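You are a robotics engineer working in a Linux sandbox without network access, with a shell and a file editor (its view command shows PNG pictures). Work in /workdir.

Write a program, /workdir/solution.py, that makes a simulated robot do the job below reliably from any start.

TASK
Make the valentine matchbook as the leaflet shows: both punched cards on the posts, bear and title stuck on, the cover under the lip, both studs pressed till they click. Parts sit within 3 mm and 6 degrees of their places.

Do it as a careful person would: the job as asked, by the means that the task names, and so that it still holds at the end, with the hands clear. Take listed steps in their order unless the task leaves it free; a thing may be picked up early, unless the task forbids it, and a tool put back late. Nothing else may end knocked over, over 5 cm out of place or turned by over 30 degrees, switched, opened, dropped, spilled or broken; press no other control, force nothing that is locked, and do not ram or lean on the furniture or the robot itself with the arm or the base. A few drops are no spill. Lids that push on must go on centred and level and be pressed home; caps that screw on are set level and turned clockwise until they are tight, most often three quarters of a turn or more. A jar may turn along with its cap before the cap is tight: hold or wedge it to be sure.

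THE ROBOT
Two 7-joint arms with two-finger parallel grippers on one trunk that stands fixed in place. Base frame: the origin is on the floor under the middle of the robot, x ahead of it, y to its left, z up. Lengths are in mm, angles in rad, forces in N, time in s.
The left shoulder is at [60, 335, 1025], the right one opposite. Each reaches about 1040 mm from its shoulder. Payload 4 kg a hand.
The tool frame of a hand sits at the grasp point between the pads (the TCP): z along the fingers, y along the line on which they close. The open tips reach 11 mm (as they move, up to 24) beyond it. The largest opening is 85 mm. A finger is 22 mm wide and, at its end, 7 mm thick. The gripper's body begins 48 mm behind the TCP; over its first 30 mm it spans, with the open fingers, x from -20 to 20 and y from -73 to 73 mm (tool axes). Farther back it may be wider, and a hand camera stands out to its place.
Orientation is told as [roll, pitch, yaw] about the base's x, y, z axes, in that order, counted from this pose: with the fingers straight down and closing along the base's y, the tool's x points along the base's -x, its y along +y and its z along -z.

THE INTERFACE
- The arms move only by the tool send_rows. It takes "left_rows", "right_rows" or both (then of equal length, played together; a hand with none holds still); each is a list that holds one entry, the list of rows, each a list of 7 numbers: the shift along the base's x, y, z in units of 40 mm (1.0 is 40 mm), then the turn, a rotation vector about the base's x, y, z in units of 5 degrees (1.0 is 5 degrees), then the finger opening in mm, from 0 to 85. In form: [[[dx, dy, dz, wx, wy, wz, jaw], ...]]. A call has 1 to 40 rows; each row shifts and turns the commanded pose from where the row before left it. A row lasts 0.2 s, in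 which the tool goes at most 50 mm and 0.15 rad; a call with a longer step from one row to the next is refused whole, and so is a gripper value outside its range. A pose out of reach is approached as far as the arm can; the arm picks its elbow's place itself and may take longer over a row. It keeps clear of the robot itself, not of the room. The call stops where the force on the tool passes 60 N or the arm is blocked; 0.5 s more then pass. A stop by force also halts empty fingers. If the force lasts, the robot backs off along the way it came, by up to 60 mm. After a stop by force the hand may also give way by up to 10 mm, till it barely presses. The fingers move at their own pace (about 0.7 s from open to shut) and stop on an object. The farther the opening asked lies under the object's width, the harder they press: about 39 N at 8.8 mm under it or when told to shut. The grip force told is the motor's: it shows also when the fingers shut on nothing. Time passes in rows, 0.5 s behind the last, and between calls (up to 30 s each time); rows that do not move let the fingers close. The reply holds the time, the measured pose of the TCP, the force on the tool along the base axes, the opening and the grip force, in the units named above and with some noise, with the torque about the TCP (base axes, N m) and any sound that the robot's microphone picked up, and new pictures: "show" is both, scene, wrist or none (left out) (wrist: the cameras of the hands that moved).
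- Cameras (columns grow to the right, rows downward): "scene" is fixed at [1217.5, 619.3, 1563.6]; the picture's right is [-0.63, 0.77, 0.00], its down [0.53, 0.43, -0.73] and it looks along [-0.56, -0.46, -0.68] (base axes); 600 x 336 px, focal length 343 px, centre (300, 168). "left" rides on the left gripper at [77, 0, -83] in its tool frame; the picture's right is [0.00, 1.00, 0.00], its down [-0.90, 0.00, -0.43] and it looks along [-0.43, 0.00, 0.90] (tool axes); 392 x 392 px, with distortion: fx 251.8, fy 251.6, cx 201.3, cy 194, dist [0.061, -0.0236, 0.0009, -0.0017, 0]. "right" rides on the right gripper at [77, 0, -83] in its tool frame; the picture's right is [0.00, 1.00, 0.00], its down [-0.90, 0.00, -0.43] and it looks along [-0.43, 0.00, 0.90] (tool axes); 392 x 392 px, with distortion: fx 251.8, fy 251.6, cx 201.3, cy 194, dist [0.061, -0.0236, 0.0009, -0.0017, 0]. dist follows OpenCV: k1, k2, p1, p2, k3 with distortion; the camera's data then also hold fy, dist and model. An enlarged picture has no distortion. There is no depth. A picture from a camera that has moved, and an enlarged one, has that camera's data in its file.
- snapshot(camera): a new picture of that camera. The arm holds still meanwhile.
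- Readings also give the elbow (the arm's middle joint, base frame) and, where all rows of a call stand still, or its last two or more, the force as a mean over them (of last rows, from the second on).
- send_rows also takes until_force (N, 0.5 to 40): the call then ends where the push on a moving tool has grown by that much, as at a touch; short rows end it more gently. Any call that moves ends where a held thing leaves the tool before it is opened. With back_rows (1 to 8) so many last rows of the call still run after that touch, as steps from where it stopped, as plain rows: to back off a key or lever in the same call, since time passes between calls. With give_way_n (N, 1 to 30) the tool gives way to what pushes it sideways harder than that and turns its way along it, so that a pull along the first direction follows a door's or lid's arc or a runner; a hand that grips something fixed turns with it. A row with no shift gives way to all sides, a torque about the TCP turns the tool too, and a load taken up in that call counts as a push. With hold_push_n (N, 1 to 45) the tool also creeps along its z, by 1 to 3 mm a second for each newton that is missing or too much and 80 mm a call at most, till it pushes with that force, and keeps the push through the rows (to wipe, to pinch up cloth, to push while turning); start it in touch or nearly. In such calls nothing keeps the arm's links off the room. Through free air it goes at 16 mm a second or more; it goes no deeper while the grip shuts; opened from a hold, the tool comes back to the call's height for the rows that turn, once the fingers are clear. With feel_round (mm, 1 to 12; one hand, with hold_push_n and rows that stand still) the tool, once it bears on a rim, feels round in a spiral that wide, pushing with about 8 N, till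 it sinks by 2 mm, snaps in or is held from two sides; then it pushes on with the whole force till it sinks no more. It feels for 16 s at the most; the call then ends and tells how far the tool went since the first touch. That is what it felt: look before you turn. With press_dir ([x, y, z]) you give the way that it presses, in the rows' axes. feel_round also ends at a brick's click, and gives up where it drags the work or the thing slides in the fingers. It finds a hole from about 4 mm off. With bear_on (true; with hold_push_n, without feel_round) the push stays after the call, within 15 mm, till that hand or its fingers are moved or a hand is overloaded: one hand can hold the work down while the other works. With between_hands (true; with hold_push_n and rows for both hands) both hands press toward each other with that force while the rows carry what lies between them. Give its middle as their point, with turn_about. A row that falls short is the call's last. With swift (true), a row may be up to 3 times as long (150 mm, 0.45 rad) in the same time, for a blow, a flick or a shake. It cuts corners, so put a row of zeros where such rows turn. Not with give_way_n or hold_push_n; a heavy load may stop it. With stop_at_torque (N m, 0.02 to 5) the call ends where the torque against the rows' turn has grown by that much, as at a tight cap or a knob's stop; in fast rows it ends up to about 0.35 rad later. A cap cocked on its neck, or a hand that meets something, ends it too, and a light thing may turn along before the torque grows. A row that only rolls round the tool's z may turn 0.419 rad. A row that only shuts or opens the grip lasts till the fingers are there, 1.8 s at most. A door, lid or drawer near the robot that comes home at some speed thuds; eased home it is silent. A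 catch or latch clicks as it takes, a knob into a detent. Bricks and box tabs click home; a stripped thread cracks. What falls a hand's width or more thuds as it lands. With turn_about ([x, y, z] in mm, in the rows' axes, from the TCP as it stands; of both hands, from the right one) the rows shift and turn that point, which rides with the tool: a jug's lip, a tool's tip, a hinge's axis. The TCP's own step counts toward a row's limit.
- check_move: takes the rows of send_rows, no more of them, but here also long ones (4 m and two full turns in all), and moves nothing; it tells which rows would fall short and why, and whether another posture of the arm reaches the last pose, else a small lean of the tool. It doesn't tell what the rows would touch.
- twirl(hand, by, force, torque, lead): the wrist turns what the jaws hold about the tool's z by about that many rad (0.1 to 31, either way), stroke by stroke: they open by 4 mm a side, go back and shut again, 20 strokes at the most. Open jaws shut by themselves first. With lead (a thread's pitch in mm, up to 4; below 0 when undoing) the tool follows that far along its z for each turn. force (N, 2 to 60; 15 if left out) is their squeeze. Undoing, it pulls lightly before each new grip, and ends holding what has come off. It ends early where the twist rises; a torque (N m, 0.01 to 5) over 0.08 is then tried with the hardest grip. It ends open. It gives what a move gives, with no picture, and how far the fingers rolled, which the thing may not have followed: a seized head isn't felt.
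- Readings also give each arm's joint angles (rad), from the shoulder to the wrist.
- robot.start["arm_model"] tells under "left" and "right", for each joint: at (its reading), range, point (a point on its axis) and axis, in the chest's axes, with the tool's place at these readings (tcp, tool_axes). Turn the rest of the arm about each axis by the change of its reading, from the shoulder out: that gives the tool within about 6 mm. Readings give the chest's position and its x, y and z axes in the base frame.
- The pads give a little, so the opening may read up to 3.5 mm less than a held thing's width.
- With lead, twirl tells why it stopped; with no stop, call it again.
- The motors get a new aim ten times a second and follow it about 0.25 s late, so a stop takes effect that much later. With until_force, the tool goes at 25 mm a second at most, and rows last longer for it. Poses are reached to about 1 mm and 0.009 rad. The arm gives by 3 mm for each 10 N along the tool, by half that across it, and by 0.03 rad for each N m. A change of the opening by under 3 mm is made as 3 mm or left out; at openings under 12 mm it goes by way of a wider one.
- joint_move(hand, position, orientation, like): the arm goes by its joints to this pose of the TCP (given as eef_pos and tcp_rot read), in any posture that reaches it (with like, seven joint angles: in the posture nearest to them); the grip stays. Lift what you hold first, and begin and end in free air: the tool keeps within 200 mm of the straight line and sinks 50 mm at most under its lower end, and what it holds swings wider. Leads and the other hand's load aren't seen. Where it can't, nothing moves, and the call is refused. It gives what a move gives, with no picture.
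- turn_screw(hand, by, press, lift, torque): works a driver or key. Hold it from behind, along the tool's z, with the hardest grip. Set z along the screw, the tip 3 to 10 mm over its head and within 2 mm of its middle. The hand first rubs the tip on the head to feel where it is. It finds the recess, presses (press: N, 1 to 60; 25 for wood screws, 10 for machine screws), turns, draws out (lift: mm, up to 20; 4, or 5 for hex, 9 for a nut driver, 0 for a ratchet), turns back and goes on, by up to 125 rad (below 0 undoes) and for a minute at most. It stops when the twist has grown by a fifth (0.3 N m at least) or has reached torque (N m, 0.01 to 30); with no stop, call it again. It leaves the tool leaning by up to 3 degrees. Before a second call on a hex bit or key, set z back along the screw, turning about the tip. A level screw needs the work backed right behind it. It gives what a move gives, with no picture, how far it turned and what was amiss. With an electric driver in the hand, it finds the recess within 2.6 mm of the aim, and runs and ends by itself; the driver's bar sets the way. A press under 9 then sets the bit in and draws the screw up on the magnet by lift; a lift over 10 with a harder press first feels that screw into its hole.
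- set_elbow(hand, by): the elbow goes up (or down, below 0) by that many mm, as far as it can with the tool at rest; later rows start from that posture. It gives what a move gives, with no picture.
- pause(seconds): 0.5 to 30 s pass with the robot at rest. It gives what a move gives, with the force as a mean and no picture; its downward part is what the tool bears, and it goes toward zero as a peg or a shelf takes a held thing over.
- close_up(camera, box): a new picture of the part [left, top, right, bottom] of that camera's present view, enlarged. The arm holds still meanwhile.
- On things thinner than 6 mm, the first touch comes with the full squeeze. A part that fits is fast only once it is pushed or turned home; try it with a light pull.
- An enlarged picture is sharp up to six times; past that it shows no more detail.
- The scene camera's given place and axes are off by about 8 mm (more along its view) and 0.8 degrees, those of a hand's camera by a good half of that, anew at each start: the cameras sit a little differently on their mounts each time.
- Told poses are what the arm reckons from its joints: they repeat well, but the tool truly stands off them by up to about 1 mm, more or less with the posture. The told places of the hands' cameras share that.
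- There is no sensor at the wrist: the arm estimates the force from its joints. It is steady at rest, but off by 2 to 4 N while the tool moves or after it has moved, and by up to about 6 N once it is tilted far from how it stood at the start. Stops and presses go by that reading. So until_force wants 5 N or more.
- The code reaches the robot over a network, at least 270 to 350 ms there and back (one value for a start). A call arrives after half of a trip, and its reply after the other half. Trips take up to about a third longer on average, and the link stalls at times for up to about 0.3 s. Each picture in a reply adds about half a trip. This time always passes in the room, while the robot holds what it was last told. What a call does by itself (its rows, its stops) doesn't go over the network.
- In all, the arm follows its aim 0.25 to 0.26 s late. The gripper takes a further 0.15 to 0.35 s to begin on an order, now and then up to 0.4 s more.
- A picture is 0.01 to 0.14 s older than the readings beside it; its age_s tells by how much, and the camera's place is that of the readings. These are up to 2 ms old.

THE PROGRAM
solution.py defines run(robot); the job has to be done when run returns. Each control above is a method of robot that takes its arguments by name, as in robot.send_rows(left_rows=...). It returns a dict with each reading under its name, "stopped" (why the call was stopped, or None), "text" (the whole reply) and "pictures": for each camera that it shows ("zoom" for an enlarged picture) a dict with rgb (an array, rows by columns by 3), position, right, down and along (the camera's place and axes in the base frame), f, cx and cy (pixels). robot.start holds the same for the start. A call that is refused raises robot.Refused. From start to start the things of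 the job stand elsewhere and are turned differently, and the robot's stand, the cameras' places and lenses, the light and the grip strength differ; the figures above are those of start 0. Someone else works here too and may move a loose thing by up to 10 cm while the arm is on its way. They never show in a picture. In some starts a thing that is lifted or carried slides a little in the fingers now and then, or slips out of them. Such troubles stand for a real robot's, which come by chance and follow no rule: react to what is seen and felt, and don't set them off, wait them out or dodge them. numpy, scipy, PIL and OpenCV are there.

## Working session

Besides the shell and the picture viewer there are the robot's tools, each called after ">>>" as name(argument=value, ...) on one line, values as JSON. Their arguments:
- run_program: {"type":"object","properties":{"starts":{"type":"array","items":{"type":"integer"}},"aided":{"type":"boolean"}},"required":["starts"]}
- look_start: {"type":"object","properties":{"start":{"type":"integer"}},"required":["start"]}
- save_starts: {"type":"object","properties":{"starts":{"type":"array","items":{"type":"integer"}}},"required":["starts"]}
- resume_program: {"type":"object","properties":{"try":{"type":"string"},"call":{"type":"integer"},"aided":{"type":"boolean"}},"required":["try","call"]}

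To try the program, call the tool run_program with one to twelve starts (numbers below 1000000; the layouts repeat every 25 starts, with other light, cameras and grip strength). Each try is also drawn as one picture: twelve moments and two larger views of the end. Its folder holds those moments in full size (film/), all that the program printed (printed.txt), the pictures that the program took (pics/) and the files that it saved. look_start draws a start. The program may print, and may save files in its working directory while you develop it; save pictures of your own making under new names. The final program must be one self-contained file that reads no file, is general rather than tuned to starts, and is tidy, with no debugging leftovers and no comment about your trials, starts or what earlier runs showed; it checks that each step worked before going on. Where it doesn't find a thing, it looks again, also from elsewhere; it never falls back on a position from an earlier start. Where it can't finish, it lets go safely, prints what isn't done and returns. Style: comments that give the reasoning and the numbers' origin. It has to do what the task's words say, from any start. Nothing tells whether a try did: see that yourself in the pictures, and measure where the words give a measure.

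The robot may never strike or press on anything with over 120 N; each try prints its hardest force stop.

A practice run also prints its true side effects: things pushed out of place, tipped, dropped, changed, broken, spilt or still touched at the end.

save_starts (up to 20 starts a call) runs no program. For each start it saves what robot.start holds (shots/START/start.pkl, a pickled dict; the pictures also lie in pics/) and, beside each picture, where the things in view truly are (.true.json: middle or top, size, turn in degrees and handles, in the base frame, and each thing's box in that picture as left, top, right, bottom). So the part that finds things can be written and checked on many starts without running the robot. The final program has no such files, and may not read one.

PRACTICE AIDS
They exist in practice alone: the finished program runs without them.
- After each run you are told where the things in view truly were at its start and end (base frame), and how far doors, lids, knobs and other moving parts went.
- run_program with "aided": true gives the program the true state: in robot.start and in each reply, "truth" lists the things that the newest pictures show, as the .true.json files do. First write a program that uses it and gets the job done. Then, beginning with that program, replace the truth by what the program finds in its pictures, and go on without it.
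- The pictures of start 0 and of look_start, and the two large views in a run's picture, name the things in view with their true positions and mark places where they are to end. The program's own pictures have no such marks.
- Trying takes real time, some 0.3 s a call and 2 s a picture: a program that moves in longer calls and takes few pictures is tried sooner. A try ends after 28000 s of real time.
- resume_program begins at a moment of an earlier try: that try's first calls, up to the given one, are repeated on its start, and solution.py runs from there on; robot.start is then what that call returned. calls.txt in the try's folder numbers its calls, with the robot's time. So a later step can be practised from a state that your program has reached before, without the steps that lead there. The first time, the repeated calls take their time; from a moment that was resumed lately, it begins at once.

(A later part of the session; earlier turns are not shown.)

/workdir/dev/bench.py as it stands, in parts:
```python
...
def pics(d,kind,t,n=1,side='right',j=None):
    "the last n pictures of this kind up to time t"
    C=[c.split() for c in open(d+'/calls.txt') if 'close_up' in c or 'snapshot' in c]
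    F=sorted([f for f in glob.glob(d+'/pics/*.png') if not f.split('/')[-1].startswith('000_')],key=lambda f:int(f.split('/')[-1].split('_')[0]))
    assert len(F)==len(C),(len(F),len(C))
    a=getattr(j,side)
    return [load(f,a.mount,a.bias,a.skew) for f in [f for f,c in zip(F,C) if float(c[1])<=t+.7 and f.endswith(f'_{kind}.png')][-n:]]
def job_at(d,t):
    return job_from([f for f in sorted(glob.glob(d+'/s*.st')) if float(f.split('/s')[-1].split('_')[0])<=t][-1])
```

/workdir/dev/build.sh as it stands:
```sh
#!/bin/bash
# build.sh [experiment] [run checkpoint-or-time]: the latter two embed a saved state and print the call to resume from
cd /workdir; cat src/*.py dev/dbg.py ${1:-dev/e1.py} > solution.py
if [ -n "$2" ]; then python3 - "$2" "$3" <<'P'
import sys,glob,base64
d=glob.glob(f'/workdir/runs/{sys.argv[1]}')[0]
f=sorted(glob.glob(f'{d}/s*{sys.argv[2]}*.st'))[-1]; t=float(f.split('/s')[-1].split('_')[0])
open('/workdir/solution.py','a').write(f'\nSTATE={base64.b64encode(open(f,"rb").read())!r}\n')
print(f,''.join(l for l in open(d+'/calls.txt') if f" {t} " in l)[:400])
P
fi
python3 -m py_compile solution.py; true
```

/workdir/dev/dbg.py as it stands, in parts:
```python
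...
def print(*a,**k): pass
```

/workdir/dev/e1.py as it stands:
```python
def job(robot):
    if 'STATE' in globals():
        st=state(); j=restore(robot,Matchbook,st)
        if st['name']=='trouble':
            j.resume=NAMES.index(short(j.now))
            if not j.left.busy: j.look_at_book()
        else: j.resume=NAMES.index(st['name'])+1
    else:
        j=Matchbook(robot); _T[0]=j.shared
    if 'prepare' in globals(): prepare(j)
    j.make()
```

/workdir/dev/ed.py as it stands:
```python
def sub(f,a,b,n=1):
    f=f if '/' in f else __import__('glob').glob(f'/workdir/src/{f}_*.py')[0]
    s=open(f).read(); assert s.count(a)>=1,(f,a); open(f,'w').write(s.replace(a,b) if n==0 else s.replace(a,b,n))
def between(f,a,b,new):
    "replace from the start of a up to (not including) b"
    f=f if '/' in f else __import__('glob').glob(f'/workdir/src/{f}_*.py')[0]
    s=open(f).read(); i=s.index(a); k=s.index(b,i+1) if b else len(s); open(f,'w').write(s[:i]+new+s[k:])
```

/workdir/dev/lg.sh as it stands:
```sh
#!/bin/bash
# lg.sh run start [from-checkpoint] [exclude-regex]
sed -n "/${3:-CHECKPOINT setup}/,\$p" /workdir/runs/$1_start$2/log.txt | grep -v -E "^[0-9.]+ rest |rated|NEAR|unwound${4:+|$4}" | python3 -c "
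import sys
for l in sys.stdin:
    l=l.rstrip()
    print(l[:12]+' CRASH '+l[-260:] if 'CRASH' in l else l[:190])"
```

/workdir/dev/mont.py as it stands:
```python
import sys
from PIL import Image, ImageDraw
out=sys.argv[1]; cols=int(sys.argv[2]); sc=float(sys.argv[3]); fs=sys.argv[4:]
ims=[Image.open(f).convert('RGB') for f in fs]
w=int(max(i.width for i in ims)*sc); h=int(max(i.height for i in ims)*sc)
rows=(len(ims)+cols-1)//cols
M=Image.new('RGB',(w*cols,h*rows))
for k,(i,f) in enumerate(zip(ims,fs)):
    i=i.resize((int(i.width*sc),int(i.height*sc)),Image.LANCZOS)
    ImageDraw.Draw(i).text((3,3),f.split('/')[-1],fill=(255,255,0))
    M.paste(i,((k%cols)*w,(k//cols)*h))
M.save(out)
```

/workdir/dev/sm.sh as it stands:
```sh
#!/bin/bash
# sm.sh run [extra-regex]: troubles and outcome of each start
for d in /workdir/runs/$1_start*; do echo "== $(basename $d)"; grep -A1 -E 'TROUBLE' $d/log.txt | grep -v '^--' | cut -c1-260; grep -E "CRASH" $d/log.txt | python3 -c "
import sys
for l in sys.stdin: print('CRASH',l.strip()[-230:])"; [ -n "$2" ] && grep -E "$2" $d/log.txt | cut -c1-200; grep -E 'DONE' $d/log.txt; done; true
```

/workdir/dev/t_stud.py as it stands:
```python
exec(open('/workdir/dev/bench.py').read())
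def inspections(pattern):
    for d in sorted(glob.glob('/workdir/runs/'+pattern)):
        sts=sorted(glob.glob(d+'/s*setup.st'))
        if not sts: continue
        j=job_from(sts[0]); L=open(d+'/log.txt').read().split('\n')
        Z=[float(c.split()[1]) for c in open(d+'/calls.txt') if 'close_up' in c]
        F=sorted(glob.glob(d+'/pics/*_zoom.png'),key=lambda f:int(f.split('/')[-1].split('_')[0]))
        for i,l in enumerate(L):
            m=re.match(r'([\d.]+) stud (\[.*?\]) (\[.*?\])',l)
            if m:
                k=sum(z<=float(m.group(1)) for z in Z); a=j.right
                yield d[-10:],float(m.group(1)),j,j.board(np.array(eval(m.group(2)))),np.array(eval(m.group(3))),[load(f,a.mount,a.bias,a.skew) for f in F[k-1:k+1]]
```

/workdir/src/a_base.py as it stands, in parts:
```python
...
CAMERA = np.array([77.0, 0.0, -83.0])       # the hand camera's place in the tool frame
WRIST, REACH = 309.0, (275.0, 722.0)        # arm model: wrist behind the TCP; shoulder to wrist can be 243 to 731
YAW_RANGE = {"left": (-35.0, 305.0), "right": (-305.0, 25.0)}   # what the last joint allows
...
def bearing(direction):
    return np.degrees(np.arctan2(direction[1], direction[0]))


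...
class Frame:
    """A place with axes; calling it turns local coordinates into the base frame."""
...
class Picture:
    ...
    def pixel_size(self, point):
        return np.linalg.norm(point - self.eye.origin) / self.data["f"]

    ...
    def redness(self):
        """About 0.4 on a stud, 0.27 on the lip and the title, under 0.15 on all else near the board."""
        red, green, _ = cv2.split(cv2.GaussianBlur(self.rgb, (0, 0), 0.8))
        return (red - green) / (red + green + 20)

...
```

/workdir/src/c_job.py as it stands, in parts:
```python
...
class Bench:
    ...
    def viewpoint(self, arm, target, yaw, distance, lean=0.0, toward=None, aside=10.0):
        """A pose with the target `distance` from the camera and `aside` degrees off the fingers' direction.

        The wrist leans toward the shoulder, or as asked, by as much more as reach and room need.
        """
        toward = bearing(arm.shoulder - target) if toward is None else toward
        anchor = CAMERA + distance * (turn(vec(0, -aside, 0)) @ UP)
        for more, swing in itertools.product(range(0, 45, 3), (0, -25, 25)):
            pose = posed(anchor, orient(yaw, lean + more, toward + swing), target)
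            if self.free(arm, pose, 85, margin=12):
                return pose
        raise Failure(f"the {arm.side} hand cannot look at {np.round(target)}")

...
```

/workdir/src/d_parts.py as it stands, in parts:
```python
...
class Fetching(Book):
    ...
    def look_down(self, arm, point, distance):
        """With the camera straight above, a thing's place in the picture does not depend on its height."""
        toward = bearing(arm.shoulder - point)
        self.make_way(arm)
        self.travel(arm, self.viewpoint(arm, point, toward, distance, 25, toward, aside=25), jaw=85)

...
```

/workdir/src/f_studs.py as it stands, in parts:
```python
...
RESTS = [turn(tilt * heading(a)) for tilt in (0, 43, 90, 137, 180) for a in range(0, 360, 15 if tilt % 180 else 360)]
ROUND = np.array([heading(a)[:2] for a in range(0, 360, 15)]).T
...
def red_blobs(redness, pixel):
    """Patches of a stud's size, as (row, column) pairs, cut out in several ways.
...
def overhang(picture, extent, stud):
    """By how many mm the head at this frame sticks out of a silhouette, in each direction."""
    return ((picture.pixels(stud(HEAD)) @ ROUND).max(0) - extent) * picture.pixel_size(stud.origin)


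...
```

```bash
cd /workdir; python3 - <<'P'
import sys; sys.path.insert(0,'dev')
from ed import *
sub('a','(275.0, 722.0)','(258.0, 722.0)')
sub('c','itertools.product(range(0, 45, 3), (0, -25, 25))','itertools.product([*range(0, 45, 3), -10, -20], (0, -25, 25))')
sub('c','by as much more as reach and room need','by as much more or less as reach and room need')
sub('f','''        toward = bearing(arm.shoulder - point)
        for yaw in''','''        toward = -90 if self.left.busy else bearing(arm.shoulder - point)
        for yaw in''')
P
dev/build.sh dev/e4.py
```

```text
(no output)
```

>>> run_program(starts=[63,64,66,67,70,62], aided=true)

```text
start 63: the program ran to its end; ended at 1423 s after 698 calls; force stops 0; side effects: none; picture: runs/067_start63/film.png
truly, at the start (base frame, mm): blue punched card middle [675.0, 155.0, 771.0], turned 178.0 degrees; pink punched card middle [675.0, -275.0, 771.0], turned -178.0 degrees; padded bear sticker middle [580.0, 138.0, 771.0], turned 180.0 degrees; padded title sticker middle [580.0, -295.0, 771.0], turned 180.0 degrees; red press stud middle [558.0, 25.0, 766.0], turned 20.0 degrees; red press stud middle [575.0, -80.0, 766.0], turned -115.0 degrees; matchbook leaflet middle [649.0, 505.0, 883.0], turned -91.0 degrees; matchbook wrap front cover middle [640.0, -133.0, 768.0], turned to -0.0 degrees (shut 90.0, open 0.0); matchbook wrap spine middle [640.0, -86.0, 768.0], turned to -0.0 degrees (shut 90.0, open 0.0); grey project board middle [635.0, -60.0, 760.0], turned -90.0 degrees; matchbook wrap middle [640.0, -30.0, 768.0], turned 180.0 degrees; matchbook wrap foot fold middle [640.0, 26.0, 768.0], turned to 0.0 degrees (shut 90.0, open 0.0); matchbook wrap lip middle [640.0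, 41.0, 768.0], turned to 0.0 degrees (shut 90.0, open 0.0); floral card scrap middle [836.0, -204.0, 756.0], turned -92.0 degrees; pink library card middle [835.0, 335.0, 750.0], turned -86.0 degrees; cream library card middle [832.0, 415.0, 750.0], turned -93.0 degrees
truly, at the end (base frame, mm): padded title sticker middle [641.0, -64.0, 777.0], turned 180.0 degrees; red press stud middle [623.0, 13.0, 780.0], turned 102.0 degrees; red press stud middle [659.0, 13.0, 780.0], turned -25.0 degrees; matchbook leaflet middle [649.0, 505.0, 883.0], turned -91.0 degrees
truly, parts that move: matchbook wrap front cover turns from 90 (shut) to 0 (open) degrees: -0 at the start, -0 to 95.8 on the way, 90.8 at the end; matchbook wrap spine turns from 90 (shut) to 0 (open) degrees: -0 at the start, -1.6 to 118.5 on the way, 88.7 at the end; matchbook wrap foot fold turns from 90 (shut) to 0 (open) degrees: 0 at the start, 0 to 110.8 on the way, 98.7 at the end; matchbook wrap lip turns from 90 (shut) to 0 (open) degrees: 0 at the start, -0.4 to 99.6 on the way, 79.5 at the end; heart matchbook cover turns from 0 (shut) to 165 (open) degrees: -0 at the start, -0 to -0 on the way, -0 at the end

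start 64: the program ran to its end; ended at 1050 s after 514 calls; force stops 0; side effects: none; picture: runs/067_start64/film.png
truly, at the start (base frame, mm): blue punched card middle [725.0, 55.0, 771.0], turned 178.0 degrees; pink punched card middle [725.0, -375.0, 771.0], turned -178.0 degrees; padded bear sticker middle [630.0, 39.0, 771.0], turned -180.0 degrees; padded title sticker middle [630.0, -395.0, 771.0], turned -180.0 degrees; red press stud middle [797.0, -336.0, 758.0], turned -55.0 degrees; red press stud middle [620.0, -85.0, 766.0], turned 143.0 degrees; matchbook wrap front cover middle [690.0, -233.0, 768.0], turned to -0.0 degrees (shut 90.0, open 0.0); matchbook wrap spine middle [690.0, -185.0, 768.0], turned to -0.0 degrees (shut 90.0, open 0.0); grey project board middle [685.0, -160.0, 760.0], turned -90.0 degrees; matchbook wrap middle [690.0, -130.0, 768.0], turned -180.0 degrees; matchbook wrap foot fold middle [690.0, -74.0, 768.0], turned to 0.0 degrees (shut 90.0, open 0.0); matchbook wrap lip middle [690.0, -59.0, 768.0], turned to 0.0 degrees (shut 90.0, open 0.0); matchbook leaflet middle [686.0, 386.0, 883.0], turned -88.0 degrees
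truly, at the end (base frame, mm): blue punched card middle [693.0, -122.0, 770.0], turned 178.0 degrees; padded bear sticker middle [691.0, -132.0, 773.0], turned 177.0 degrees; padded title sticker middle [630.0, -395.0, 771.0], turned 180.0 degrees; red press stud middle [726.0, -100.0, 785.0], turned -100.0 degrees; red press stud middle [713.0, -82.0, 780.0], turned 174.0 degrees; matchbook leaflet middle [686.0, 386.0, 883.0], turned -88.0 degrees
truly, parts that move: matchbook wrap front cover turns from 90 (shut) to 0 (open) degrees: -0 at the start, -0.1 to 96.4 on the way, 93.7 at the end; matchbook wrap spine turns from 90 (shut) to 0 (open) degrees: -0 at the start, -2 to 118.3 on the way, 85.7 at the end; matchbook wrap foot fold turns from 90 (shut) to 0 (open) degrees: 0 at the start, 0 to 114.4 on the way, 95 at the end; matchbook wrap lip turns from 90 (shut) to 0 (open) degrees: 0 at the start, 0 to 95.5 on the way, 83.4 at the end; heart matchbook cover turns from 0 (shut) to 165 (open) degrees: -0 at the start, -0 to -0 on the way, -0 at the end

start 66: the program ran to its end; ended at 1361 s after 662 calls; force stops 1, the hardest at 60 N; side effects: none; picture: runs/067_start66/film.png
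truly, at the start (base frame, mm): blue punched card middle [625.0, 155.0, 771.0], turned 178.0 degrees; pink punched card middle [625.0, -275.0, 771.0], turned -178.0 degrees; padded bear sticker middle [530.0, 138.0, 771.0], turned 180.0 degrees; padded title sticker middle [530.0, -295.0, 771.0], turned 180.0 degrees; red press stud middle [562.0, -198.0, 766.0], turned -81.0 degrees; red press stud middle [476.0, -76.0, 758.0], turned 137.0 degrees; matchbook wrap front cover middle [590.0, -133.0, 768.0], turned to -0.0 degrees (shut 90.0, open 0.0); matchbook wrap spine middle [590.0, -86.0, 768.0], turned to -0.0 degrees (shut 90.0, open 0.0); grey project board middle [585.0, -60.0, 760.0], turned -90.0 degrees; matchbook wrap middle [590.0, -30.0, 768.0], turned 180.0 degrees; matchbook leaflet middle [573.0, 442.0, 883.0], turned -87.0 degrees; matchbook wrap foot fold middle [590.0, 26.0, 768.0], turned to 0.0 degrees (shut 90.0, open 0.0); matchbook wrap lip middle [590.0, 41.0, 768.0], turned to 0.0 degrees (shut 90.0, open 0.0); floral card scrap middle [786.0, -204.0, 756.0], turned -92.0 degrees
truly, at the end (base frame, mm): blue punched card middle [592.0, -25.0, 770.0], turned 179.0 degrees; padded bear sticker middle [593.0, -34.0, 773.0], turned 178.0 degrees; padded title sticker middle [592.0, -61.0, 777.0], turned 179.0 degrees; red press stud middle [575.0, 17.0, 780.0], turned -131.0 degrees; matchbook leaflet middle [573.0, 442.0, 883.0], turned -87.0 degrees; word sticker middle [746.0, -455.0, 751.0], turned -90.0 degrees
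truly, parts that move: matchbook wrap front cover turns from 90 (shut) to 0 (open) degrees: -0 at the start, -0 to 97.6 on the way, 93 at the end; matchbook wrap spine turns from 90 (shut) to 0 (open) degrees: -0 at the start, -2.3 to 118.5 on the way, 86.5 at the end; matchbook wrap foot fold turns from 90 (shut) to 0 (open) degrees: 0 at the start, -0.9 to 114.2 on the way, 101.2 at the end; matchbook wrap lip turns from 90 (shut) to 0 (open) degrees: 0 at the start, -1 to 88.3 on the way, 76.8 at the end

start 67: the program ran to its end; ended at 1542 s after 779 calls; force stops 0; side effects: none; picture: runs/067_start67/film.png
truly, at the start (base frame, mm): blue punched card middle [675.0, 155.0, 771.0], turned 178.0 degrees; pink punched card middle [675.0, -275.0, 771.0], turned -178.0 degrees; padded bear sticker middle [580.0, 139.0, 771.0], turned -180.0 degrees; padded title sticker middle [580.0, -295.0, 771.0], turned -180.0 degrees; red press stud middle [521.0, -173.0, 758.0], turned -172.0 degrees; red press stud middle [585.0, -190.0, 765.0], turned 88.0 degrees; matchbook wrap lip middle [640.0, 41.0, 768.0], turned to 0.0 degrees (shut 90.0, open 0.0); matchbook wrap foot fold middle [640.0, 26.0, 768.0], turned to 0.0 degrees (shut 90.0, open 0.0); matchbook wrap front cover middle [640.0, -133.0, 768.0], turned to -0.0 degrees (shut 90.0, open 0.0); matchbook wrap spine middle [640.0, -85.0, 768.0], turned to -0.0 degrees (shut 90.0, open 0.0); matchbook wrap middle [640.0, -30.0, 768.0], turned -180.0 degrees; grey project board middle [635.0, -60.0, 760.0], turned -90.0 degrees; matchbook leaflet middle [610.0, 485.0, 883.0], turned -90.0 degrees; pink library card middle [835.0, 335.0, 750.0], turned -86.0 degrees
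truly, at the end (base frame, mm): blue punched card middle [633.0, -29.0, 770.0], turned 179.0 degrees; padded bear sticker middle [633.0, -39.0, 773.0], turned 178.0 degrees; padded title sticker middle [628.0, -122.0, 769.0], turned 180.0 degrees; matchbook leaflet middle [610.0, 485.0, 883.0], turned -90.0 degrees
truly, parts that move: matchbook wrap lip turns from 90 (shut) to 0 (open) degrees: 0 at the start, -0.8 to 94.6 on the way, 76.9 at the end; matchbook wrap foot fold turns from 90 (shut) to 0 (open) degrees: 0 at the start, 0 to 117.2 on the way, 101.1 at the end; matchbook wrap front cover turns from 90 (shut) to 0 (open) degrees: -0 at the start, -0.1 to 97 on the way, 91.8 at the end; matchbook wrap spine turns from 90 (shut) to 0 (open) degrees: -0 at the start, -2.1 to 118.6 on the way, 87.7 at the end

start 70: the program ran to its end; ended at 1349 s after 669 calls; force stops 0; side effects: none; picture: runs/067_start70/film.png
truly, at the start (base frame, mm): blue punched card middle [725.0, 155.0, 771.0], turned 178.0 degrees; pink punched card middle [725.0, -275.0, 771.0], turned -178.0 degrees; padded bear sticker middle [630.0, 138.0, 771.0], turned 180.0 degrees; padded title sticker middle [630.0, -295.0, 771.0], turned 180.0 degrees; red press stud middle [577.0, -54.0, 758.0], turned -126.0 degrees; matchbook wrap front cover middle [690.0, -133.0, 768.0], turned to -0.0 degrees (shut 90.0, open 0.0); matchbook wrap spine middle [690.0, -86.0, 768.0], turned to -0.0 degrees (shut 90.0, open 0.0); grey project board middle [685.0, -60.0, 760.0], turned -90.0 degrees; matchbook leaflet middle [688.0, 465.0, 883.0], turned -85.0 degrees; matchbook wrap middle [690.0, -30.0, 768.0], turned 180.0 degrees; matchbook wrap foot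 fold middle [690.0, 26.0, 768.0], turned to 0.0 degrees (shut 90.0, open 0.0); matchbook wrap lip middle [690.0, 41.0, 768.0], turned to 0.0 degrees (shut 90.0, open 0.0)
truly, at the end (base frame, mm): padded title sticker middle [682.0, -244.0, 759.0], turned 180.0 degrees; red press stud middle [714.0, 13.0, 780.0], turned -43.0 degrees; matchbook leaflet middle [688.0, 465.0, 883.0], turned -85.0 degrees
truly, parts that move: matchbook wrap front cover turns from 90 (shut) to 0 (open) degrees: -0 at the start, -0.6 to 96.6 on the way, 92 at the end; matchbook wrap spine turns from 90 (shut) to 0 (open) degrees: -0 at the start, -1.9 to 118.5 on the way, 87.6 at the end; matchbook wrap foot fold turns from 90 (shut) to 0 (open) degrees: 0 at the start, -0.3 to 114.8 on the way, 100.4 at the end; matchbook wrap lip turns from 90 (shut) to 0 (open) degrees: 0 at the start, 0 to 94.3 on the way, 77.6 at the end; heart matchbook cover turns from 0 (shut) to 165 (open) degrees: -0 at the start, -0 to -0 on the way, -0 at the end

start 62: the program ran to its end; ended at 1456 s after 731 calls; force stops 0; side effects: none; picture: runs/067_start62/film.png
truly, at the start (base frame, mm): blue punched card middle [725.0, 155.0, 771.0], turned 178.0 degrees; pink punched card middle [725.0, -275.0, 771.0], turned -178.0 degrees; padded bear sticker middle [630.0, 138.0, 771.0], turned 180.0 degrees; padded title sticker middle [630.0, -295.0, 771.0], turned 180.0 degrees; red press stud middle [634.0, -9.0, 766.0], turned 163.0 degrees; red press stud middle [758.0, -90.0, 766.0], turned 4.0 degrees; matchbook wrap front cover middle [690.0, -133.0, 768.0], turned to -0.0 degrees (shut 90.0, open 0.0); matchbook wrap spine middle [690.0, -86.0, 768.0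], turned to -0.0 degrees (shut 90.0, open 0.0); grey project board middle [685.0, -60.0, 760.0], turned -90.0 degrees; matchbook wrap middle [690.0, -30.0, 768.0], turned 180.0 degrees; matchbook wrap foot fold middle [690.0, 26.0, 768.0], turned to 0.0 degrees (shut 90.0, open 0.0); matchbook wrap lip middle [690.0, 41.0, 768.0], turned to 0.0 degrees (shut 90.0, open 0.0); matchbook leaflet middle [675.0, 463.0, 883.0], turned -95.0 degrees; floral card scrap middle [886.0, -204.0, 756.0], turned -92.0 degrees
truly, at the end (base frame, mm): blue punched card middle [688.0, -27.0, 770.0], turned -178.0 degrees; padded bear sticker middle [689.0, -37.0, 773.0], turned -179.0 degrees; padded title sticker middle [688.0, -63.0, 777.0], turned -179.0 degrees; red press stud middle [670.0, 15.0, 780.0], turned -76.0 degrees; matchbook leaflet middle [675.0, 463.0, 883.0], turned -95.0 degrees
truly, parts that move: matchbook wrap front cover turns from 90 (shut) to 0 (open) degrees: -0 at the start, -0.9 to 96.9 on the way, 95.1 at the end; matchbook wrap spine turns from 90 (shut) to 0 (open) degrees: -0 at the start, -2 to 119.3 on the way, 84.4 at the end; matchbook wrap foot fold turns from 90 (shut) to 0 (open) degrees: 0 at the start, -1.4 to 119.8 on the way, 101.3 at the end; matchbook wrap lip turns from 90 (shut) to 0 (open) degrees: 0 at the start, -1.1 to 89.1 on the way, 76.6 at the end
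```

```bash
cd /workdir; dev/sm.sh 067 | grep -v TRUE | cut -c1-200; echo; dev/lg.sh 067 64 "CHECKPOINT folded" "see stud" | head -70
```

```text
== 067_start62
158.0 TROUBLE forced drop parked 0.85
424.9 TROUBLE forced drop pink 0.78
831.8 TROUBLE forced drop stud1 0.62
939.2 TROUBLE forced drop stud2 0.70
1025.9 TROUBLE no stud is to be seen where one should be
1044.6 TROUBLE no stud is to be seen where one should be
1063.7 TROUBLE no stud is to be seen where one should be
1215.2 TROUBLE forced drop title 0.59
1278.3 TROUBLE forced drop title 0.73
1330.8 TROUBLE the right hand did not get a grip
1445.5 DONE
== 067_start63
163.8 TROUBLE forced drop parked 0.41
549.4 TROUBLE forced drop bear 0.52
825.0 TROUBLE forced drop stud1 0.52
1004.8 TROUBLE forced drop stud2 0.41
1231.4 TROUBLE forced drop title 0.05
1284.8 TROUBLE forced drop title 0.62
1412.2 DONE
== 067_start64
158.5 TROUBLE forced drop parked 0.79
433.1 TROUBLE forced drop bear 0.79
771.1 TROUBLE forced drop stud1 0.97
788.4 TROUBLE the red thing is not a loose stud
807.5 TROUBLE the red thing is not a loose stud
822.8 TROUBLE no stud is to be seen where one should be
837.1 TROUBLE no stud is to be seen where one should be
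924.9 TROUBLE no stud is to be seen where one should be
947.7 TROUBLE the red thing is not a loose stud
965.1 TROUBLE no stud is to be seen where one should be
985.1 TROUBLE no stud is to be seen where one should be
1006.0 TROUBLE no stud is to be seen where one should be
1024.2 TROUBLE no stud is to be seen where one should be
CRASH 1043.2 CRASH make:1785>persist:1734>fasten:1693>gather_studs:1685 GiveUp('a stud cannot be found or stood up')
== 067_start66
161.9 TROUBLE forced drop parked 0.83
193.5 TROUBLE the right hand was stopped: stopped in row 1 (right hand): the force on the tool passed its limit at 60 N (the readings are from after the stop); the commanded pose is now the measured o
324.9 TROUBLE no stud is to be seen where one should be
455.0 TROUBLE forced drop blue 0.57
841.7 TROUBLE forced drop stud1 0.48
952.5 TROUBLE forced drop stud2 0.56
1109.7 TROUBLE forced drop title 0.29
1177.2 TROUBLE forced drop title 0.62
1217.1 TROUBLE the right hand did not get a grip
1350.8 DONE
== 067_start67
159.5 TROUBLE forced drop parked 0.66
193.6 TROUBLE something slipped out of the right hand
543.4 TROUBLE forced drop pink 0.27
848.4 TROUBLE forced drop stud1 0.82
1031.5 TROUBLE forced drop stud2 0.48
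1058.2 TROUBLE no stud is to be seen where one should be
1268.5 TROUBLE forced drop title 0.73
1337.8 TROUBLE the right hand did not get a grip
1387.2 TROUBLE the right hand did not get a grip
1435.0 TROUBLE the right hand did not get a grip
1482.6 TROUBLE the right hand did not get a grip
1530.8 TROUBLE the right hand did not get a grip
CRASH 1533.5 CRASH make:1785>persist:1735 GiveUp('gave up after 6 tries')
== 067_start70
157.7 TROUBLE forced drop parked 0.42
278.3 TROUBLE no stud is to be seen where one should be
541.3 TROUBLE forced drop pink 0.69
935.0 TROUBLE forced drop stud1 0.42
1043.8 TROUBLE forced drop stud2 0.66
1192.0 TROUBLE forced drop title 0.37
1234.7 TROUBLE the title is not where it was
1260.5 TROUBLE the title is not where it was
1286.6 TROUBLE the title is not where it was
1312.8 TROUBLE the title is not where it was
1338.6 TROUBLE the title is not where it was
CRASH 1342.9 CRASH make:1785>persist:1735 GiveUp('gave up after 6 tries')

751.4 CHECKPOINT folded
771.1 TROUBLE forced drop stud1 0.97
771.1    TRUE red press stud:[616, -290, 770] y174.0 t0 | red press stud:[721, -103, 782] y-19.0 t91
780.8 strays [31.45, 29.21, 12.0] [-79.26, -266.17, -2.0] [-54.21, -265.39, -2.0]
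788.4 TROUBLE the red thing is not a loose stud
788.4    TRUE red press stud:[616, -290, 770] y174.0 t0 | red press stud:[721, -103, 782] y-19.0 t91
799.9 strays [31.47, 29.34, 12.0] [-77.92, -265.43, -2.0]
807.5 TROUBLE the red thing is not a loose stud
807.5    TRUE red press stud:[616, -290, 770] y174.0 t0 | red press stud:[720, -103, 782] y-19.0 t91
818.7 strays [30.98, 30.09, 12.0] [-37.62, -266.63, -2.0]
822.8 TROUBLE no stud is to be seen where one should be
822.8    TRUE red press stud:[616, -290, 770] y174.0 t0 | red press stud:[720, -103, 782] y-19.0 t91
832.5 strays [30.97, 29.09, 12.0] [-79.52, -267.21, -2.0]
837.1 TROUBLE no stud is to be seen where one should be
837.1    TRUE red press stud:[616, -290, 770] y174.0 t0 | red press stud:[720, -103, 782] y-19.0 t91
846.8 strays [30.65, 29.68, 12.0] [-49.39, -261.82, -2.0]
868.6 held stud [0.46, -0.06, -0.0] 0.36
868.6    TRUE red press stud:[714, -110, 790] y174.0 t0 | red press stud:[721, -103, 781] y-19.0 t91
868.6 socket [18.4, 46.8, 6.6] 0.14
868.6 lip check 0.25
874.0 over socket [0.81, -0.1, 2.99]
881.4 entered [0.79, 0.06, -1.48] [0.4, 2.1, 5.6]
890.6    REPLY right heard: snap q [-13.0, 76.0, -58.0, 53.0, 22.0, 59.0, 74.0] tool [714.1, -88.5, 804.5]
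890.6 pressed [1.16, 0.16, -3.36] [-1.2, 0.1, 16.7]
896.9    HINGE stud 1 spine 86.5 cover 94.4 foot 91.2 lip 93.2 | [693.0, -125.0, 768.0] y178.0 t0
903.9 CHECKPOINT stud1
919.0 strays [37.19, 31.67, 12.0]
924.9 TROUBLE no stud is to be seen where one should be
924.9    TRUE red press stud:[713, -82, 780] y174.0 t0 | red press stud:[726, -100, 785] y-100.0 t147
937.2 strays [37.04, 32.06, 12.0]
947.7 TROUBLE the red thing is not a loose stud
947.7    TRUE red press stud:[713, -82, 780] y174.0 t0 | red press stud:[726, -100, 785] y-100.0 t147
958.5 strays [37.54, 31.91, 12.0] [-34.08, -266.74, -2.0]
965.1 TROUBLE no stud is to be seen where one should be
965.1    TRUE red press stud:[713, -82, 780] y174.0 t0 | red press stud:[726, -100, 785] y-100.0 t147
978.3 strays [-72.61, -267.55, -2.0]
985.1 TROUBLE no stud is to be seen where one should be
985.1    TRUE red press stud:[713, -82, 780] y174.0 t0 | red press stud:[726, -100, 785] y-100.0 t147
1000.2 strays [37.68, 31.32, 12.0]
1006.0 TROUBLE no stud is to be seen where one should be
1006.0    TRUE red press stud:[713, -82, 780] y174.0 t0 | red press stud:[726, -100, 785] y-100.0 t147
1018.3 strays [37.08, 31.86, 12.0]
1024.2 TROUBLE no stud is to be seen where one should be
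1024.2    TRUE red press stud:[713, -82, 780] y174.0 t0 | red press stud:[726, -100, 785] y-100.0 t147
1036.6 strays
1043.2 strays
1043.2 CRASH CRASH 1043.2 CRASH make:1785>persist:1734>fasten:1693>gather_studs:1685 GiveUp('a stud cannot be found or stood up')
```

```bash
cd /workdir; awk '$1>1260' runs/067_start67/log.txt | grep -v -E "book|wrap|rest" | cut -c1-200 | head -24; echo; awk '$1>1190' runs/067_start70/log.txt | grep -v -E "book|wrap|rest" | cut -c1-200 | head -14; echo; awk '$1>150 && $1<215' runs/067_start66/log.txt | cut -c1-250; echo;  awk '$1>1170' runs/067_start66/log.txt | grep -v -E "book|wrap|rest" | cut -c1-200 | head -24; echo;  awk '$1>1275' runs/067_start62/log.txt | grep -v -E "book|wrap|rest" | cut -c1-200 | head -24
```

```text
1262.8 gripped right [0.0, 0.0, 0.0] 3.20 55.90 17.60 [-0.59, -0.46, -0.12] [2.0, -1.9, 4.1]
1268.5 TROUBLE forced drop title 0.73
1268.5    TRUE bear sticker:[642, -37, 773] y179.0 t0 | blue card:[642, -27, 770] y179.0 t0 | title sticker:[635, -120, 769] y180.0 t0
1282.7 found title <[-70.33, -264.16, 3.0] y-0.02 t0.0> [0.0, 0.0, 0.0] 0.48 0.20
1282.7    TRUE title sticker:[635, -120, 769] y180.0 t0
1299.8 spotted title [-58.0, 178.0] 0.65 [2.0, 42.0] 0.59 [-6.0, -90.0] 0.89 [40.0, -236.0] 0.59
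1302.9 found title <[-5.0, -89.5, 1.0] y-0.00 t0.0> [0.0, 0.0, 0.0] 0.88 0.93
1302.9    TRUE title sticker:[635, -120, 769] y180.0 t0
1302.9 misplaced title <[-5.36, -56.91, -8.0] y0.65 t0.0>
1308.5 locate title <[-5.0, -89.0, 1.0] y-0.00 t0.0> 0.83
1329.8 scraped [-0.09, -0.49, -4.85] [-4.0, -0.0, -7.0] [6.3, -0.1, 4.9] [45.0, 0.0, -90.0]
1335.1 no grip 61.60 22.00
1337.8 TROUBLE the right hand did not get a grip
1337.8    TRUE bear sticker:[636, -37, 773] y178.0 t0 | blue card:[636, -27, 770] y179.0 t0 | title sticker:[632, -120, 769] y180.0 t0
1351.6 found title <[-8.5, -89.5, 1.0] y-0.00 t0.0> [0.0, 0.0, 0.0] 0.88 0.91
1351.6    TRUE title sticker:[632, -120, 769] y180.0 t0
1351.6 misplaced title <[-2.52, -56.67, -8.0] y1.09 t0.0>
1357.6 locate title <[-8.0, -89.0, 1.0] y-0.00 t0.0> 0.86
1378.8 scraped [-0.39, -0.48, -6.85] [-0.32, -0.16, -7.0] [0.3, -1.2, 2.3] [45.0, 0.0, -90.0]
1384.1 no grip 61.90 21.60
1387.2 TROUBLE the right hand did not get a grip
1387.2    TRUE bear sticker:[635, -38, 773] y178.0 t0 | blue card:[635, -28, 770] y179.0 t0 | title sticker:[630, -120, 769] y180.0 t0
1400.8 found title <[-10.0, -90.0, 1.0] y-0.00 t0.0> [0.0, 0.0, 0.0] 0.90 0.90
1400.8    TRUE title sticker:[630, -120, 769] y180.0 t0

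1192.0 TROUBLE forced drop title 0.37
1192.0    TRUE title sticker:[682, -244, 759] y180.0 t0
1206.9 found title <[-60.31, -265.51, 3.0] y0.00 t0.0> [0.0, 0.0, 0.0] 0.47 0.19
1206.9    TRUE title sticker:[682, -244, 759] y180.0 t0
1223.8 spotted title [-60.0, 178.0] 0.67 [6.0, 42.0] 0.60 [-2.0, -110.0] 0.55 [-6.0, -216.0] 0.91
1226.4 found title <[-6.49, -214.0, -3.1] y-0.77 t12.1> [0.16, -12.08, 0.02] 0.89 0.82
1226.4    TRUE title sticker:[682, -244, 759] y180.0 t0
1226.4 misplaced title <[-8.31, -180.23, -12.1] y0.10 t12.1>
1234.7 locate title <[-8.44, -213.47, -3.52] y0.00 t12.1> 0.33
1234.7 TROUBLE the title is not where it was
1234.7    TRUE title sticker:[682, -244, 759] y180.0 t0
1252.3 found title <[-6.48, -213.5, -2.79] y-0.00 t12.1> [-0.16, -12.08, -0.02] 0.89 0.77
1252.3    TRUE title sticker:[682, -244, 759] y180.0 t0
1252.3 misplaced title <[-8.08, -179.62, -11.79] y0.90 t12.1>

161.9 TROUBLE forced drop parked 0.83
161.9    TRUE red press stud:[453, -225, 753] y-146.0 t0 | red press stud:[562, -198, 766] y-81.0 t0
172.2 strays [-139.69, -191.61, -2.0] [-27.68, -166.62, -2.0]
182.9    REPLY right NEAR LIMIT q [-48.0, 49.0, -64.0, 140.0, 120.0, 24.0, -7.0] tool [431.3, -250.5, 817.8]
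182.9 stud [-138.25, -193.26, -8.0] [0.0, 0.0, 1.0] error 0.21 ground -23.93
182.9 plan right [36.0, 0.15, -89.76] [36.0, 0.15, -89.76] [-75.0, -205.0, 5.5]
186.9 see stud [-0.76, -0.04, -0.0] [-0.0, -0.0, -0.0] 0.14
193.5    REPLY right stopped in row 1 (right hand): the force on the tool passed its limit at 60 N (the readings are from after the stop); the commanded pose is now the measured one q [-17.0, 44.0, -7.0, 116.0, 129.0, -41.0, -34.0] tool [451.9, -229.
193.5 TROUBLE the right hand was stopped: stopped in row 1 (right hand): the force on the tool passed its limit at 60 N (the readings are from after the stop); the commanded pose is now the measured one
193.5    TRUE red press stud:[452, -224, 758] y-148.0 t19 | red press stud:[562, -198, 766] y-81.0 t0
199.8    REPLY right NEAR LIMIT q [-1.0, 16.0, 16.0, 78.0, 175.0, -87.0, -74.0] tool [479.9, -420.2, 1100.6]
199.8 rest right [-1.0, 16.0, 16.0, 78.0, 175.0, -87.0, -74.0]
203.8 unwound right [-12.0, 19.0, -1.0, 78.0, 122.0, -30.0, -15.0] [775.3, -329.7, 1263.4]
207.7 unwound right [-25.0, 22.0, -21.0, 79.0, 69.0, 27.0, 43.0] [760.6, -550.6, 1255.8]
211.8 unwound right [-40.0, 20.0, -41.0, 77.0, 13.0, 87.0, 90.0] [479.6, -419.8, 1099.9]

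1173.3 gripped right [0.0, 0.0, 0.0] 1.20 14.10 16.20 [-1.02, -0.9, -1.2] [-0.4, -0.8, 6.4]
1177.2 TROUBLE forced drop title 0.62
1177.2    TRUE bear sticker:[592, -34, 773] y178.0 t0 | blue card:[592, -25, 770] y179.0 t0 | title sticker:[546, -285, 764] y180.0 t41
1193.1 found title <[-45.52, -253.54, -2.47] y-0.42 t40.6> [-40.5, -2.8, -1.03] 0.71 0.86
1193.1    TRUE title sticker:[546, -285, 764] y180.0 t41
1193.1 misplaced title <[-40.27, -224.4, -11.47] y1.16 t40.6>
1204.1 locate title <[-45.92, -251.64, -4.12] y1.86 t40.6> 0.74
1214.4 no grip 51.30 2.70
1217.1 TROUBLE the right hand did not get a grip
1217.1    TRUE bear sticker:[593, -34, 773] y178.0 t0 | blue card:[592, -25, 770] y179.0 t0 | title sticker:[547, -284, 759] y179.0 t0
1232.2 found title <[-43.92, -253.67, -9.0] y-1.21 t0.0> [0.0, 0.0, 0.0] 0.67 0.91
1232.2    TRUE title sticker:[547, -284, 759] y179.0 t0
1232.2 misplaced title <[-40.27, -224.3, -18.0] y0.23 t0.0>
1242.3 locate title <[-43.92, -253.67, -9.0] y-1.21 t0.0> 0.90
1260.1 scraped [-0.54, 0.42, -4.41] [-0.4, 0.64, -5.6] [-0.2, 4.1, 3.6] [0.0, -0.0, -90.0]
1263.8 gripped right [0.0, 8.0, 0.0] 1.20 56.10 17.40 [-0.14, 0.62, -1.01] [-1.9, 0.6, 4.0]
1278.6 found title <[-60.0, -264.5, 3.0] y0.75 t0.0> [0.0, 0.0, 0.0] 0.91 0.95
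1278.6    TRUE title sticker:[531, -295, 771] y-179.0 t0
1289.3 locate title <[-60.0, -264.5, 3.0] y0.00 t0.0> 0.92
1297.6 gripped right [0.0, 0.0, 0.0] 3.20 56.10 17.40 [0.2, -0.12, 0.17] [-0.3, 0.1, 1.4]
1314.6 lowered [0.06, 0.08, 1.3] [1.7, 1.4, 0.1]
1327.1 pinned [0.26, 2.96, 0.74] [0.2, -2.1, 4.7] [1.5, 0.9, -2.9]
1335.3 pressed [0.37, 2.62, -0.63] [-0.4, -2.1, 5.9]
1340.7 stripper [1.7, 1.0, 0.0] [0.38, -1.89, -2.19]

1278.3 TROUBLE forced drop title 0.73
1278.3    TRUE bear sticker:[688, -38, 773] y-180.0 t0 | blue card:[688, -28, 770] y-180.0 t0 | title sticker:[684, -86, 774] y180.0 t42
1291.9 found title <[-13.33, -115.24, -0.26] y-0.71 t66.0> [65.86, -4.06, 2.63] 0.36 0.18
1291.9    TRUE title sticker:[684, -86, 774] y180.0 t42
1307.3 spotted title [-60.0, 178.0] 0.68 [-2.0, 42.0] 0.61 [-6.0, -56.0] 0.80 [40.0, -238.0] 0.59
1310.7 found title <[-5.0, -55.95, 7.23] y-0.40 t46.0> [45.97, -2.55, 1.08] 0.67 0.86
1310.7    TRUE title sticker:[684, -86, 774] y180.0 t42
1310.7 misplaced title <[-2.74, -21.29, -1.77] y-0.03 t46.0>
1317.8 locate title <[-5.5, -55.94, 7.2] y-0.40 t46.0> 0.80
1328.4 no grip 50.40 0.00
1330.8 TROUBLE the right hand did not get a grip
1330.8    TRUE bear sticker:[688, -36, 773] y-179.0 t0 | blue card:[687, -26, 770] y-179.0 t0 | title sticker:[687, -84, 774] y-180.0 t42
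1344.4 found title <[-3.06, -54.57, 5.98] y0.18 t39.7> [39.69, -0.46, 0.17] 0.86 0.81
1344.4    TRUE title sticker:[687, -84, 774] y-180.0 t42
1344.4 misplaced title <[-0.51, -21.87, -3.02] y-0.04 t39.7>
1350.6 locate title <[-2.57, -53.8, 6.62] y0.18 t39.7> 0.80
1359.4 gripped right [0.0, 0.0, 0.0] 3.20 55.90 20.30 [-0.11, 0.22, -0.06] [-1.5, 1.4, -0.2]
1375.4 found title <[-59.5, -265.5, 3.0] y-0.75 t0.0> [0.0, 0.0, 0.0] 0.89 0.95
1375.4    TRUE title sticker:[630, -296, 771] y180.0 t0
1382.1 locate title <[-59.99, -264.99, 3.0] y-0.75 t0.0> 0.92
1390.9 gripped right [0.0, 0.0, 0.0] 3.20 55.90 20.20 [0.85, 0.24, 0.03] [-1.4, 0.5, -0.4]
1409.5 lowered [-0.11, 0.6, 1.87] [-0.7, -0.7, 0.4]
1420.3 pinned [-0.22, 2.63, 1.4] [1.5, 0.5, 4.1] [-1.3, -0.4, -0.5]
1430.1 pressed [0.13, 2.41, -0.66] [1.1, 1.3, 5.4]
```

```bash
cd /workdir; cat dev/pt.py; python3 dev/pt.py 067_start64 781 826 zoom 0.6
```

```text
# pt.py RUNDIR t0 t1 [kinds]: montage of the pictures between two times
import sys,glob,subprocess
d=glob.glob('/workdir/runs/'+sys.argv[1])[0]; t0,t1=map(float,sys.argv[2:4]); kinds=sys.argv[4].split(',') if len(sys.argv)>4 else ['zoom','right','left','scene']
C=[c.split() for c in open(d+'/calls.txt') if 'close_up' in c or 'snapshot' in c]
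F=sorted([f for f in glob.glob(d+'/pics/*.png') if not f.split('/')[-1].startswith('000_')],key=lambda f:int(f.split('/')[-1].split('_')[0]))
S=[(f,c[1]) for f,c in zip(F[-len(C):] if len(F)>=len(C) else F,C[-len(F):]) if t0<=float(c[1])<=t1 and f.split('_')[-1][:-4] in kinds]
print([(f.split('/')[-1],t) for f,t in S])
subprocess.run(['python3','/workdir/dev/mont.py','/tmp/m.png',str(min(4,len(S))),sys.argv[5] if len(sys.argv)>5 else '0.9']+[f for f,_ in S])
[('433_zoom.png', '784.2'), ('435_zoom.png', '788.8'), ('443_zoom.png', '803.3'), ('445_zoom.png', '807.8'), ('453_zoom.png', '823.1')]
```

View /tmp/m.png

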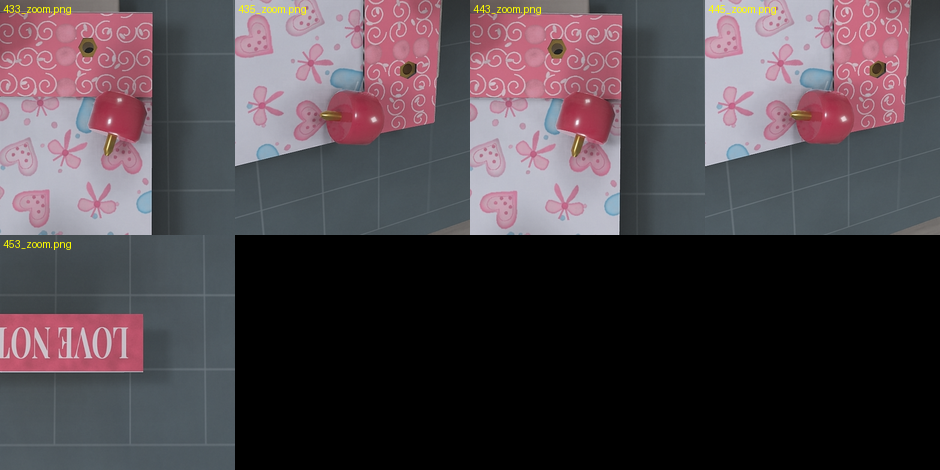

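```bash
cd /workdir; cat dev/bench.py; ls runs/067_start64/*.st; cat runs/067_start64/pics/433_zoom.json; ls dev
```

```text
exec(open('/workdir/dev/off.py').read())
import pickle,zlib
def job_from(f):
    st=pickle.loads(zlib.decompress(open(f,'rb').read()))
    r={'pictures':{'left':{},'right':{}}}
    for s in('left','right'): r.update({s+'_eef_pos':np.zeros(3),s+'_tcp_rot':np.zeros(3)})
    return restore(types.SimpleNamespace(start=r),Matchbook,st)
def cases(pattern):
    "run dir, time, part name, true centre, yaw, tile files, found files"
    for d in sorted(glob.glob('/workdir/runs/'+pattern)):
        L=open(d+'/log.txt').read().split('\n'); tiles=sorted(glob.glob(d+'/k*_tile.pkl')); T=[float(f.split('/k')[-1].split('_')[0]) for f in tiles]
        for i,l in enumerate(L):
            m=re.match(r'([\d.]+) spotted (blue card|pink card|bear|title)',l)
            if not m: continue
            t=float(m.group(1)); k=T.index(t)
            tr=next((x for x in (re.search(m.group(2)+r' ?(?:sticker)?:(\[.*?\]) y(\S+) t(\d+)',q) for q in L[i:i+14]) if x),None)
            if not tr: continue
            sts=[f for f in sorted(glob.glob(d+'/s*.st')) if float(f.split('/s')[-1].split('_')[0])<=t]
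            fo=[f for f in sorted(glob.glob(d+'/k*_found.pkl')) if t<float(f.split('/k')[-1].split('_')[0])<t+18]
            yield d,t,m.group(2),np.array(eval(tr.group(1)),float),float(tr.group(2)),tiles[k-3:k+1],fo,sts[-1]
def zoom_at(d,t,j,side='right'):
    Z=[float(c.split()[1]) for c in open(d+'/calls.txt') if 'close_up' in c]
    F=sorted(glob.glob(d+'/pics/*_zoom.png'),key=lambda f:int(f.split('/')[-1].split('_')[0])); a=getattr(j,side)
    return load(F[sum(z<=t for z in Z)],a.mount,a.bias,a.skew)
def pics(d,kind,t,n=1,side='right',j=None):
    "the last n pictures of this kind up to time t"
    C=[c.split() for c in open(d+'/calls.txt') if 'close_up' in c or 'snapshot' in c]
    F=sorted([f for f in glob.glob(d+'/pics/*.png') if not f.split('/')[-1].startswith('000_')],key=lambda f:int(f.split('/')[-1].split('_')[0]))
    assert len(F)==len(C),(len(F),len(C))
    a=getattr(j,side)
    return [load(f,a.mount,a.bias,a.skew) for f in [f for f,c in zip(F,C) if float(c[1])<=t+.7 and f.endswith(f'_{kind}.png')][-n:]]
def job_at(d,t):
    return job_from([f for f in sorted(glob.glob(d+'/s*.st')) if float(f.split('/s')[-1].split('_')[0])<=t][-1])
runs/067_start64/s0103.0_setup.st
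runs/067_start64/s0120.0_parts.st
runs/067_start64/s0161.4_trouble.st
runs/067_start64/s0344.1_parked.st
runs/067_start64/s0377.6_blue.st
runs/067_start64/s0410.6_pink.st
runs/067_start64/s0435.9_trouble.st
runs/067_start64/s0584.9_bear.st
runs/067_start64/s0675.1_cover.st
runs/067_start64/s0751.4_folded.st
runs/067_start64/s0774.0_trouble.st
runs/067_start64/s0792.1_trouble.st
runs/067_start64/s0811.1_trouble.st
runs/067_start64/s0826.1_trouble.st
runs/067_start64/s0840.4_trouble.st
runs/067_start64/s0903.9_stud1.st
runs/067_start64/s0928.2_trouble.st
runs/067_start64/s0951.4_trouble.st
runs/067_start64/s0968.5_trouble.st
runs/067_start64/s0988.4_trouble.st
runs/067_start64/s1009.3_trouble.st
runs/067_start64/s1027.5_trouble.st
{"position": [721.8, -115.9, 940.1], "right": [1.0, -0.0021, 0.0002], "down": [-0.002, -0.9972, -0.0751], "along": [0.0004, 0.0751, -0.9972], "f": 1029.4, "cx": 225.3, "cy": 228.4, "age_s": 0.038}base.py
bench.py
build.sh
dbg.py
drop.py
e1.py
e2.py
e3.py
e4.py
e5.py
e6.py
e7.py
e8.py
ed.py
final.py
hh.py
last.sh
lay.py
leaf34.png
lg.sh
mc_stud.py
mont.py
off.py
pt.py
sm.sh
stitch.py
t_hunt.py
t_insp.py
t_socket.py
t_stud.py
util.py
```

```bash
cd /workdir; cat dev/t_insp.py; cat > /tmp/t2.py <<'P'
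exec(open('/workdir/dev/bench.py').read())
d='/workdir/runs/067_start64'
rows=[]
for t in (788.4,924.9,947.7,965.1):
    j=job_at(d,t); P=pics(d,'zoom',t,2,j=j)
    point=j.board(31.45, 29.21, 12.0) if t<900 else j.board(37.2,31.7,12)
    row=[]
    for p in P:
        r=p.redness(); im=cv2.resize(cv2.cvtColor(np.uint8(p.rgb),cv2.COLOR_RGB2BGR),(392,392))
        v=cv2.applyColorMap(np.uint8(np.clip(r/0.6,0,1)*255),cv2.COLORMAP_TURBO)
        pixel=p.pixel_size(point); models=np.array([overhang(p,0,Frame(point,a)) for a in RESTS])
        for blob in red_blobs(r,pixel):
            extent=((blob[:,::-1]+.5)@ROUND).max(0)+.35/pixel
            sh=(models-extent*pixel)@ROUND.T/12; e=np.abs(models-extent*pixel-sh@ROUND).mean(1)
            print(t,len(blob)*pixel**2,e.min().round(2),np.linalg.norm(sh[0]).round(1))
            cv2.polylines(im,[cv2.convexHull(blob[:,::-1].astype(np.int32))],True,(0,255,0),1)
        print('-')
        row+=[im,cv2.resize(v,(392,392))]
    rows.append(np.hstack(row))
cv2.imwrite('/tmp/m.png',cv2.resize(np.vstack(rows),None,fx=.7,fy=.7,interpolation=cv2.INTER_AREA))
P
python3 /tmp/t2.py
```

```text
exec(open('/workdir/dev/t_stud.py').read())
_log=log; log=lambda *a:None
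import sys
C=[c for c in inspections(sys.argv[1])]
d='/workdir/runs/049_start12'; j=job_at(d,800); C.append(('cover',800,j,j.board(-9,2,12),-UP,pics(d,'zoom',800,2,j=j)))
last=None; o=[]
for d,t,j,p,ax,P in C:
    if any(np.linalg.norm(p-q)<3 for q in last or []): continue
    last=((last or [])+[p])[-3:]
    try: views=[(q,silhouette(q,p,20,RESTS)) for q in P]
    except Failure as e: print(d,t,e); continue
    middle = fit_stud(views, Frame(p), vec(20, 20, 20, 0.01, 0.01, 0.01))[0].origin
    R={}
    for axes in RESTS:
        k=int(round(np.degrees(np.arccos(np.clip(axes[2,2],-1,1))))); u=unlikeness(views,Frame(middle,axes))
        if k not in R or u<R[k][0]: R[k]=(u,axes)
    k=min(R,key=lambda k:R[k][0]); stud,err=fit_stud(views,Frame(middle,R[k][1]),vec(20,20,20,.01,.01,10))
    s=sorted(v[0] for v in R.values()); old=int(round(np.degrees(np.arccos(ax[2]))))
    o.append(f"{d[-2:]} {k}{'' if abs(old-k)<3 else '!'+str(old)} m{s[1]-s[0]:.2f} e{err:.2f} g{j.board.local(stud.origin)[2]-stature(stud.axes):.0f}")
for i in range(0,len(o),6): print(' | '.join(o[i:i+6]))
788.4 154.93414373108345 1.38 21.8
788.4 115.10124779060968 0.53 1.9
788.4 96.99961634102522 0.76 2.0
788.4 112.79782682208929 0.46 0.4
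788.4 112.79782682208929 0.46 0.4
-
788.4 184.81494043032603 0.63 1.4
788.4 95.39807825775108 1.11 2.8
788.4 122.3830996652899 0.32 1.2
788.4 122.42946568145406 0.32 1.2
-
924.9 150.54389049185636 1.36 24.8
924.9 191.43585897173173 0.74 18.4
924.9 166.17267060503045 0.45 18.4
924.9 111.93946781914431 0.52 19.4
-
924.9 345.387448714234 3.88 21.2
924.9 283.08756327878206 2.75 21.6
924.9 191.20726147806042 0.76 21.4
924.9 136.26238274535953 0.2 21.9
924.9 128.97611442300803 0.29 21.9
-
947.7 95.6077802899767 1.04 1.5
947.7 337.26500617296716 3.65 21.6
947.7 286.8927560056682 2.78 21.5
947.7 190.17433354388154 0.73 21.2
947.7 139.6863914836857 0.29 21.6
947.7 131.310298437952 0.28 21.7
-
947.7 188.30821645441958 0.72 0.8
947.7 378.15022808173705 4.39 20.1
947.7 157.63231299646156 0.45 0.4
947.7 245.66286019248048 1.92 19.3
947.7 131.46483777399132 0.56 0.2
947.7 196.97648311337286 1.5 17.8
947.7 131.55779505719724 0.31 1.6
947.7 186.26315622388904 0.59 18.7
-
965.1 188.3067451643103 0.72 0.8
965.1 378.1472735176672 4.39 20.2
965.1 157.6310813833786 0.45 0.4
965.1 245.66094077896142 1.92 19.3
965.1 131.46381061267473 0.56 0.2
965.1 196.97494409634632 1.5 17.8
965.1 131.55676716958666 0.31 1.6
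965.1 186.26170091224822 0.59 18.7
-
965.1 125.38285413662523 7.02 424.9
-
```

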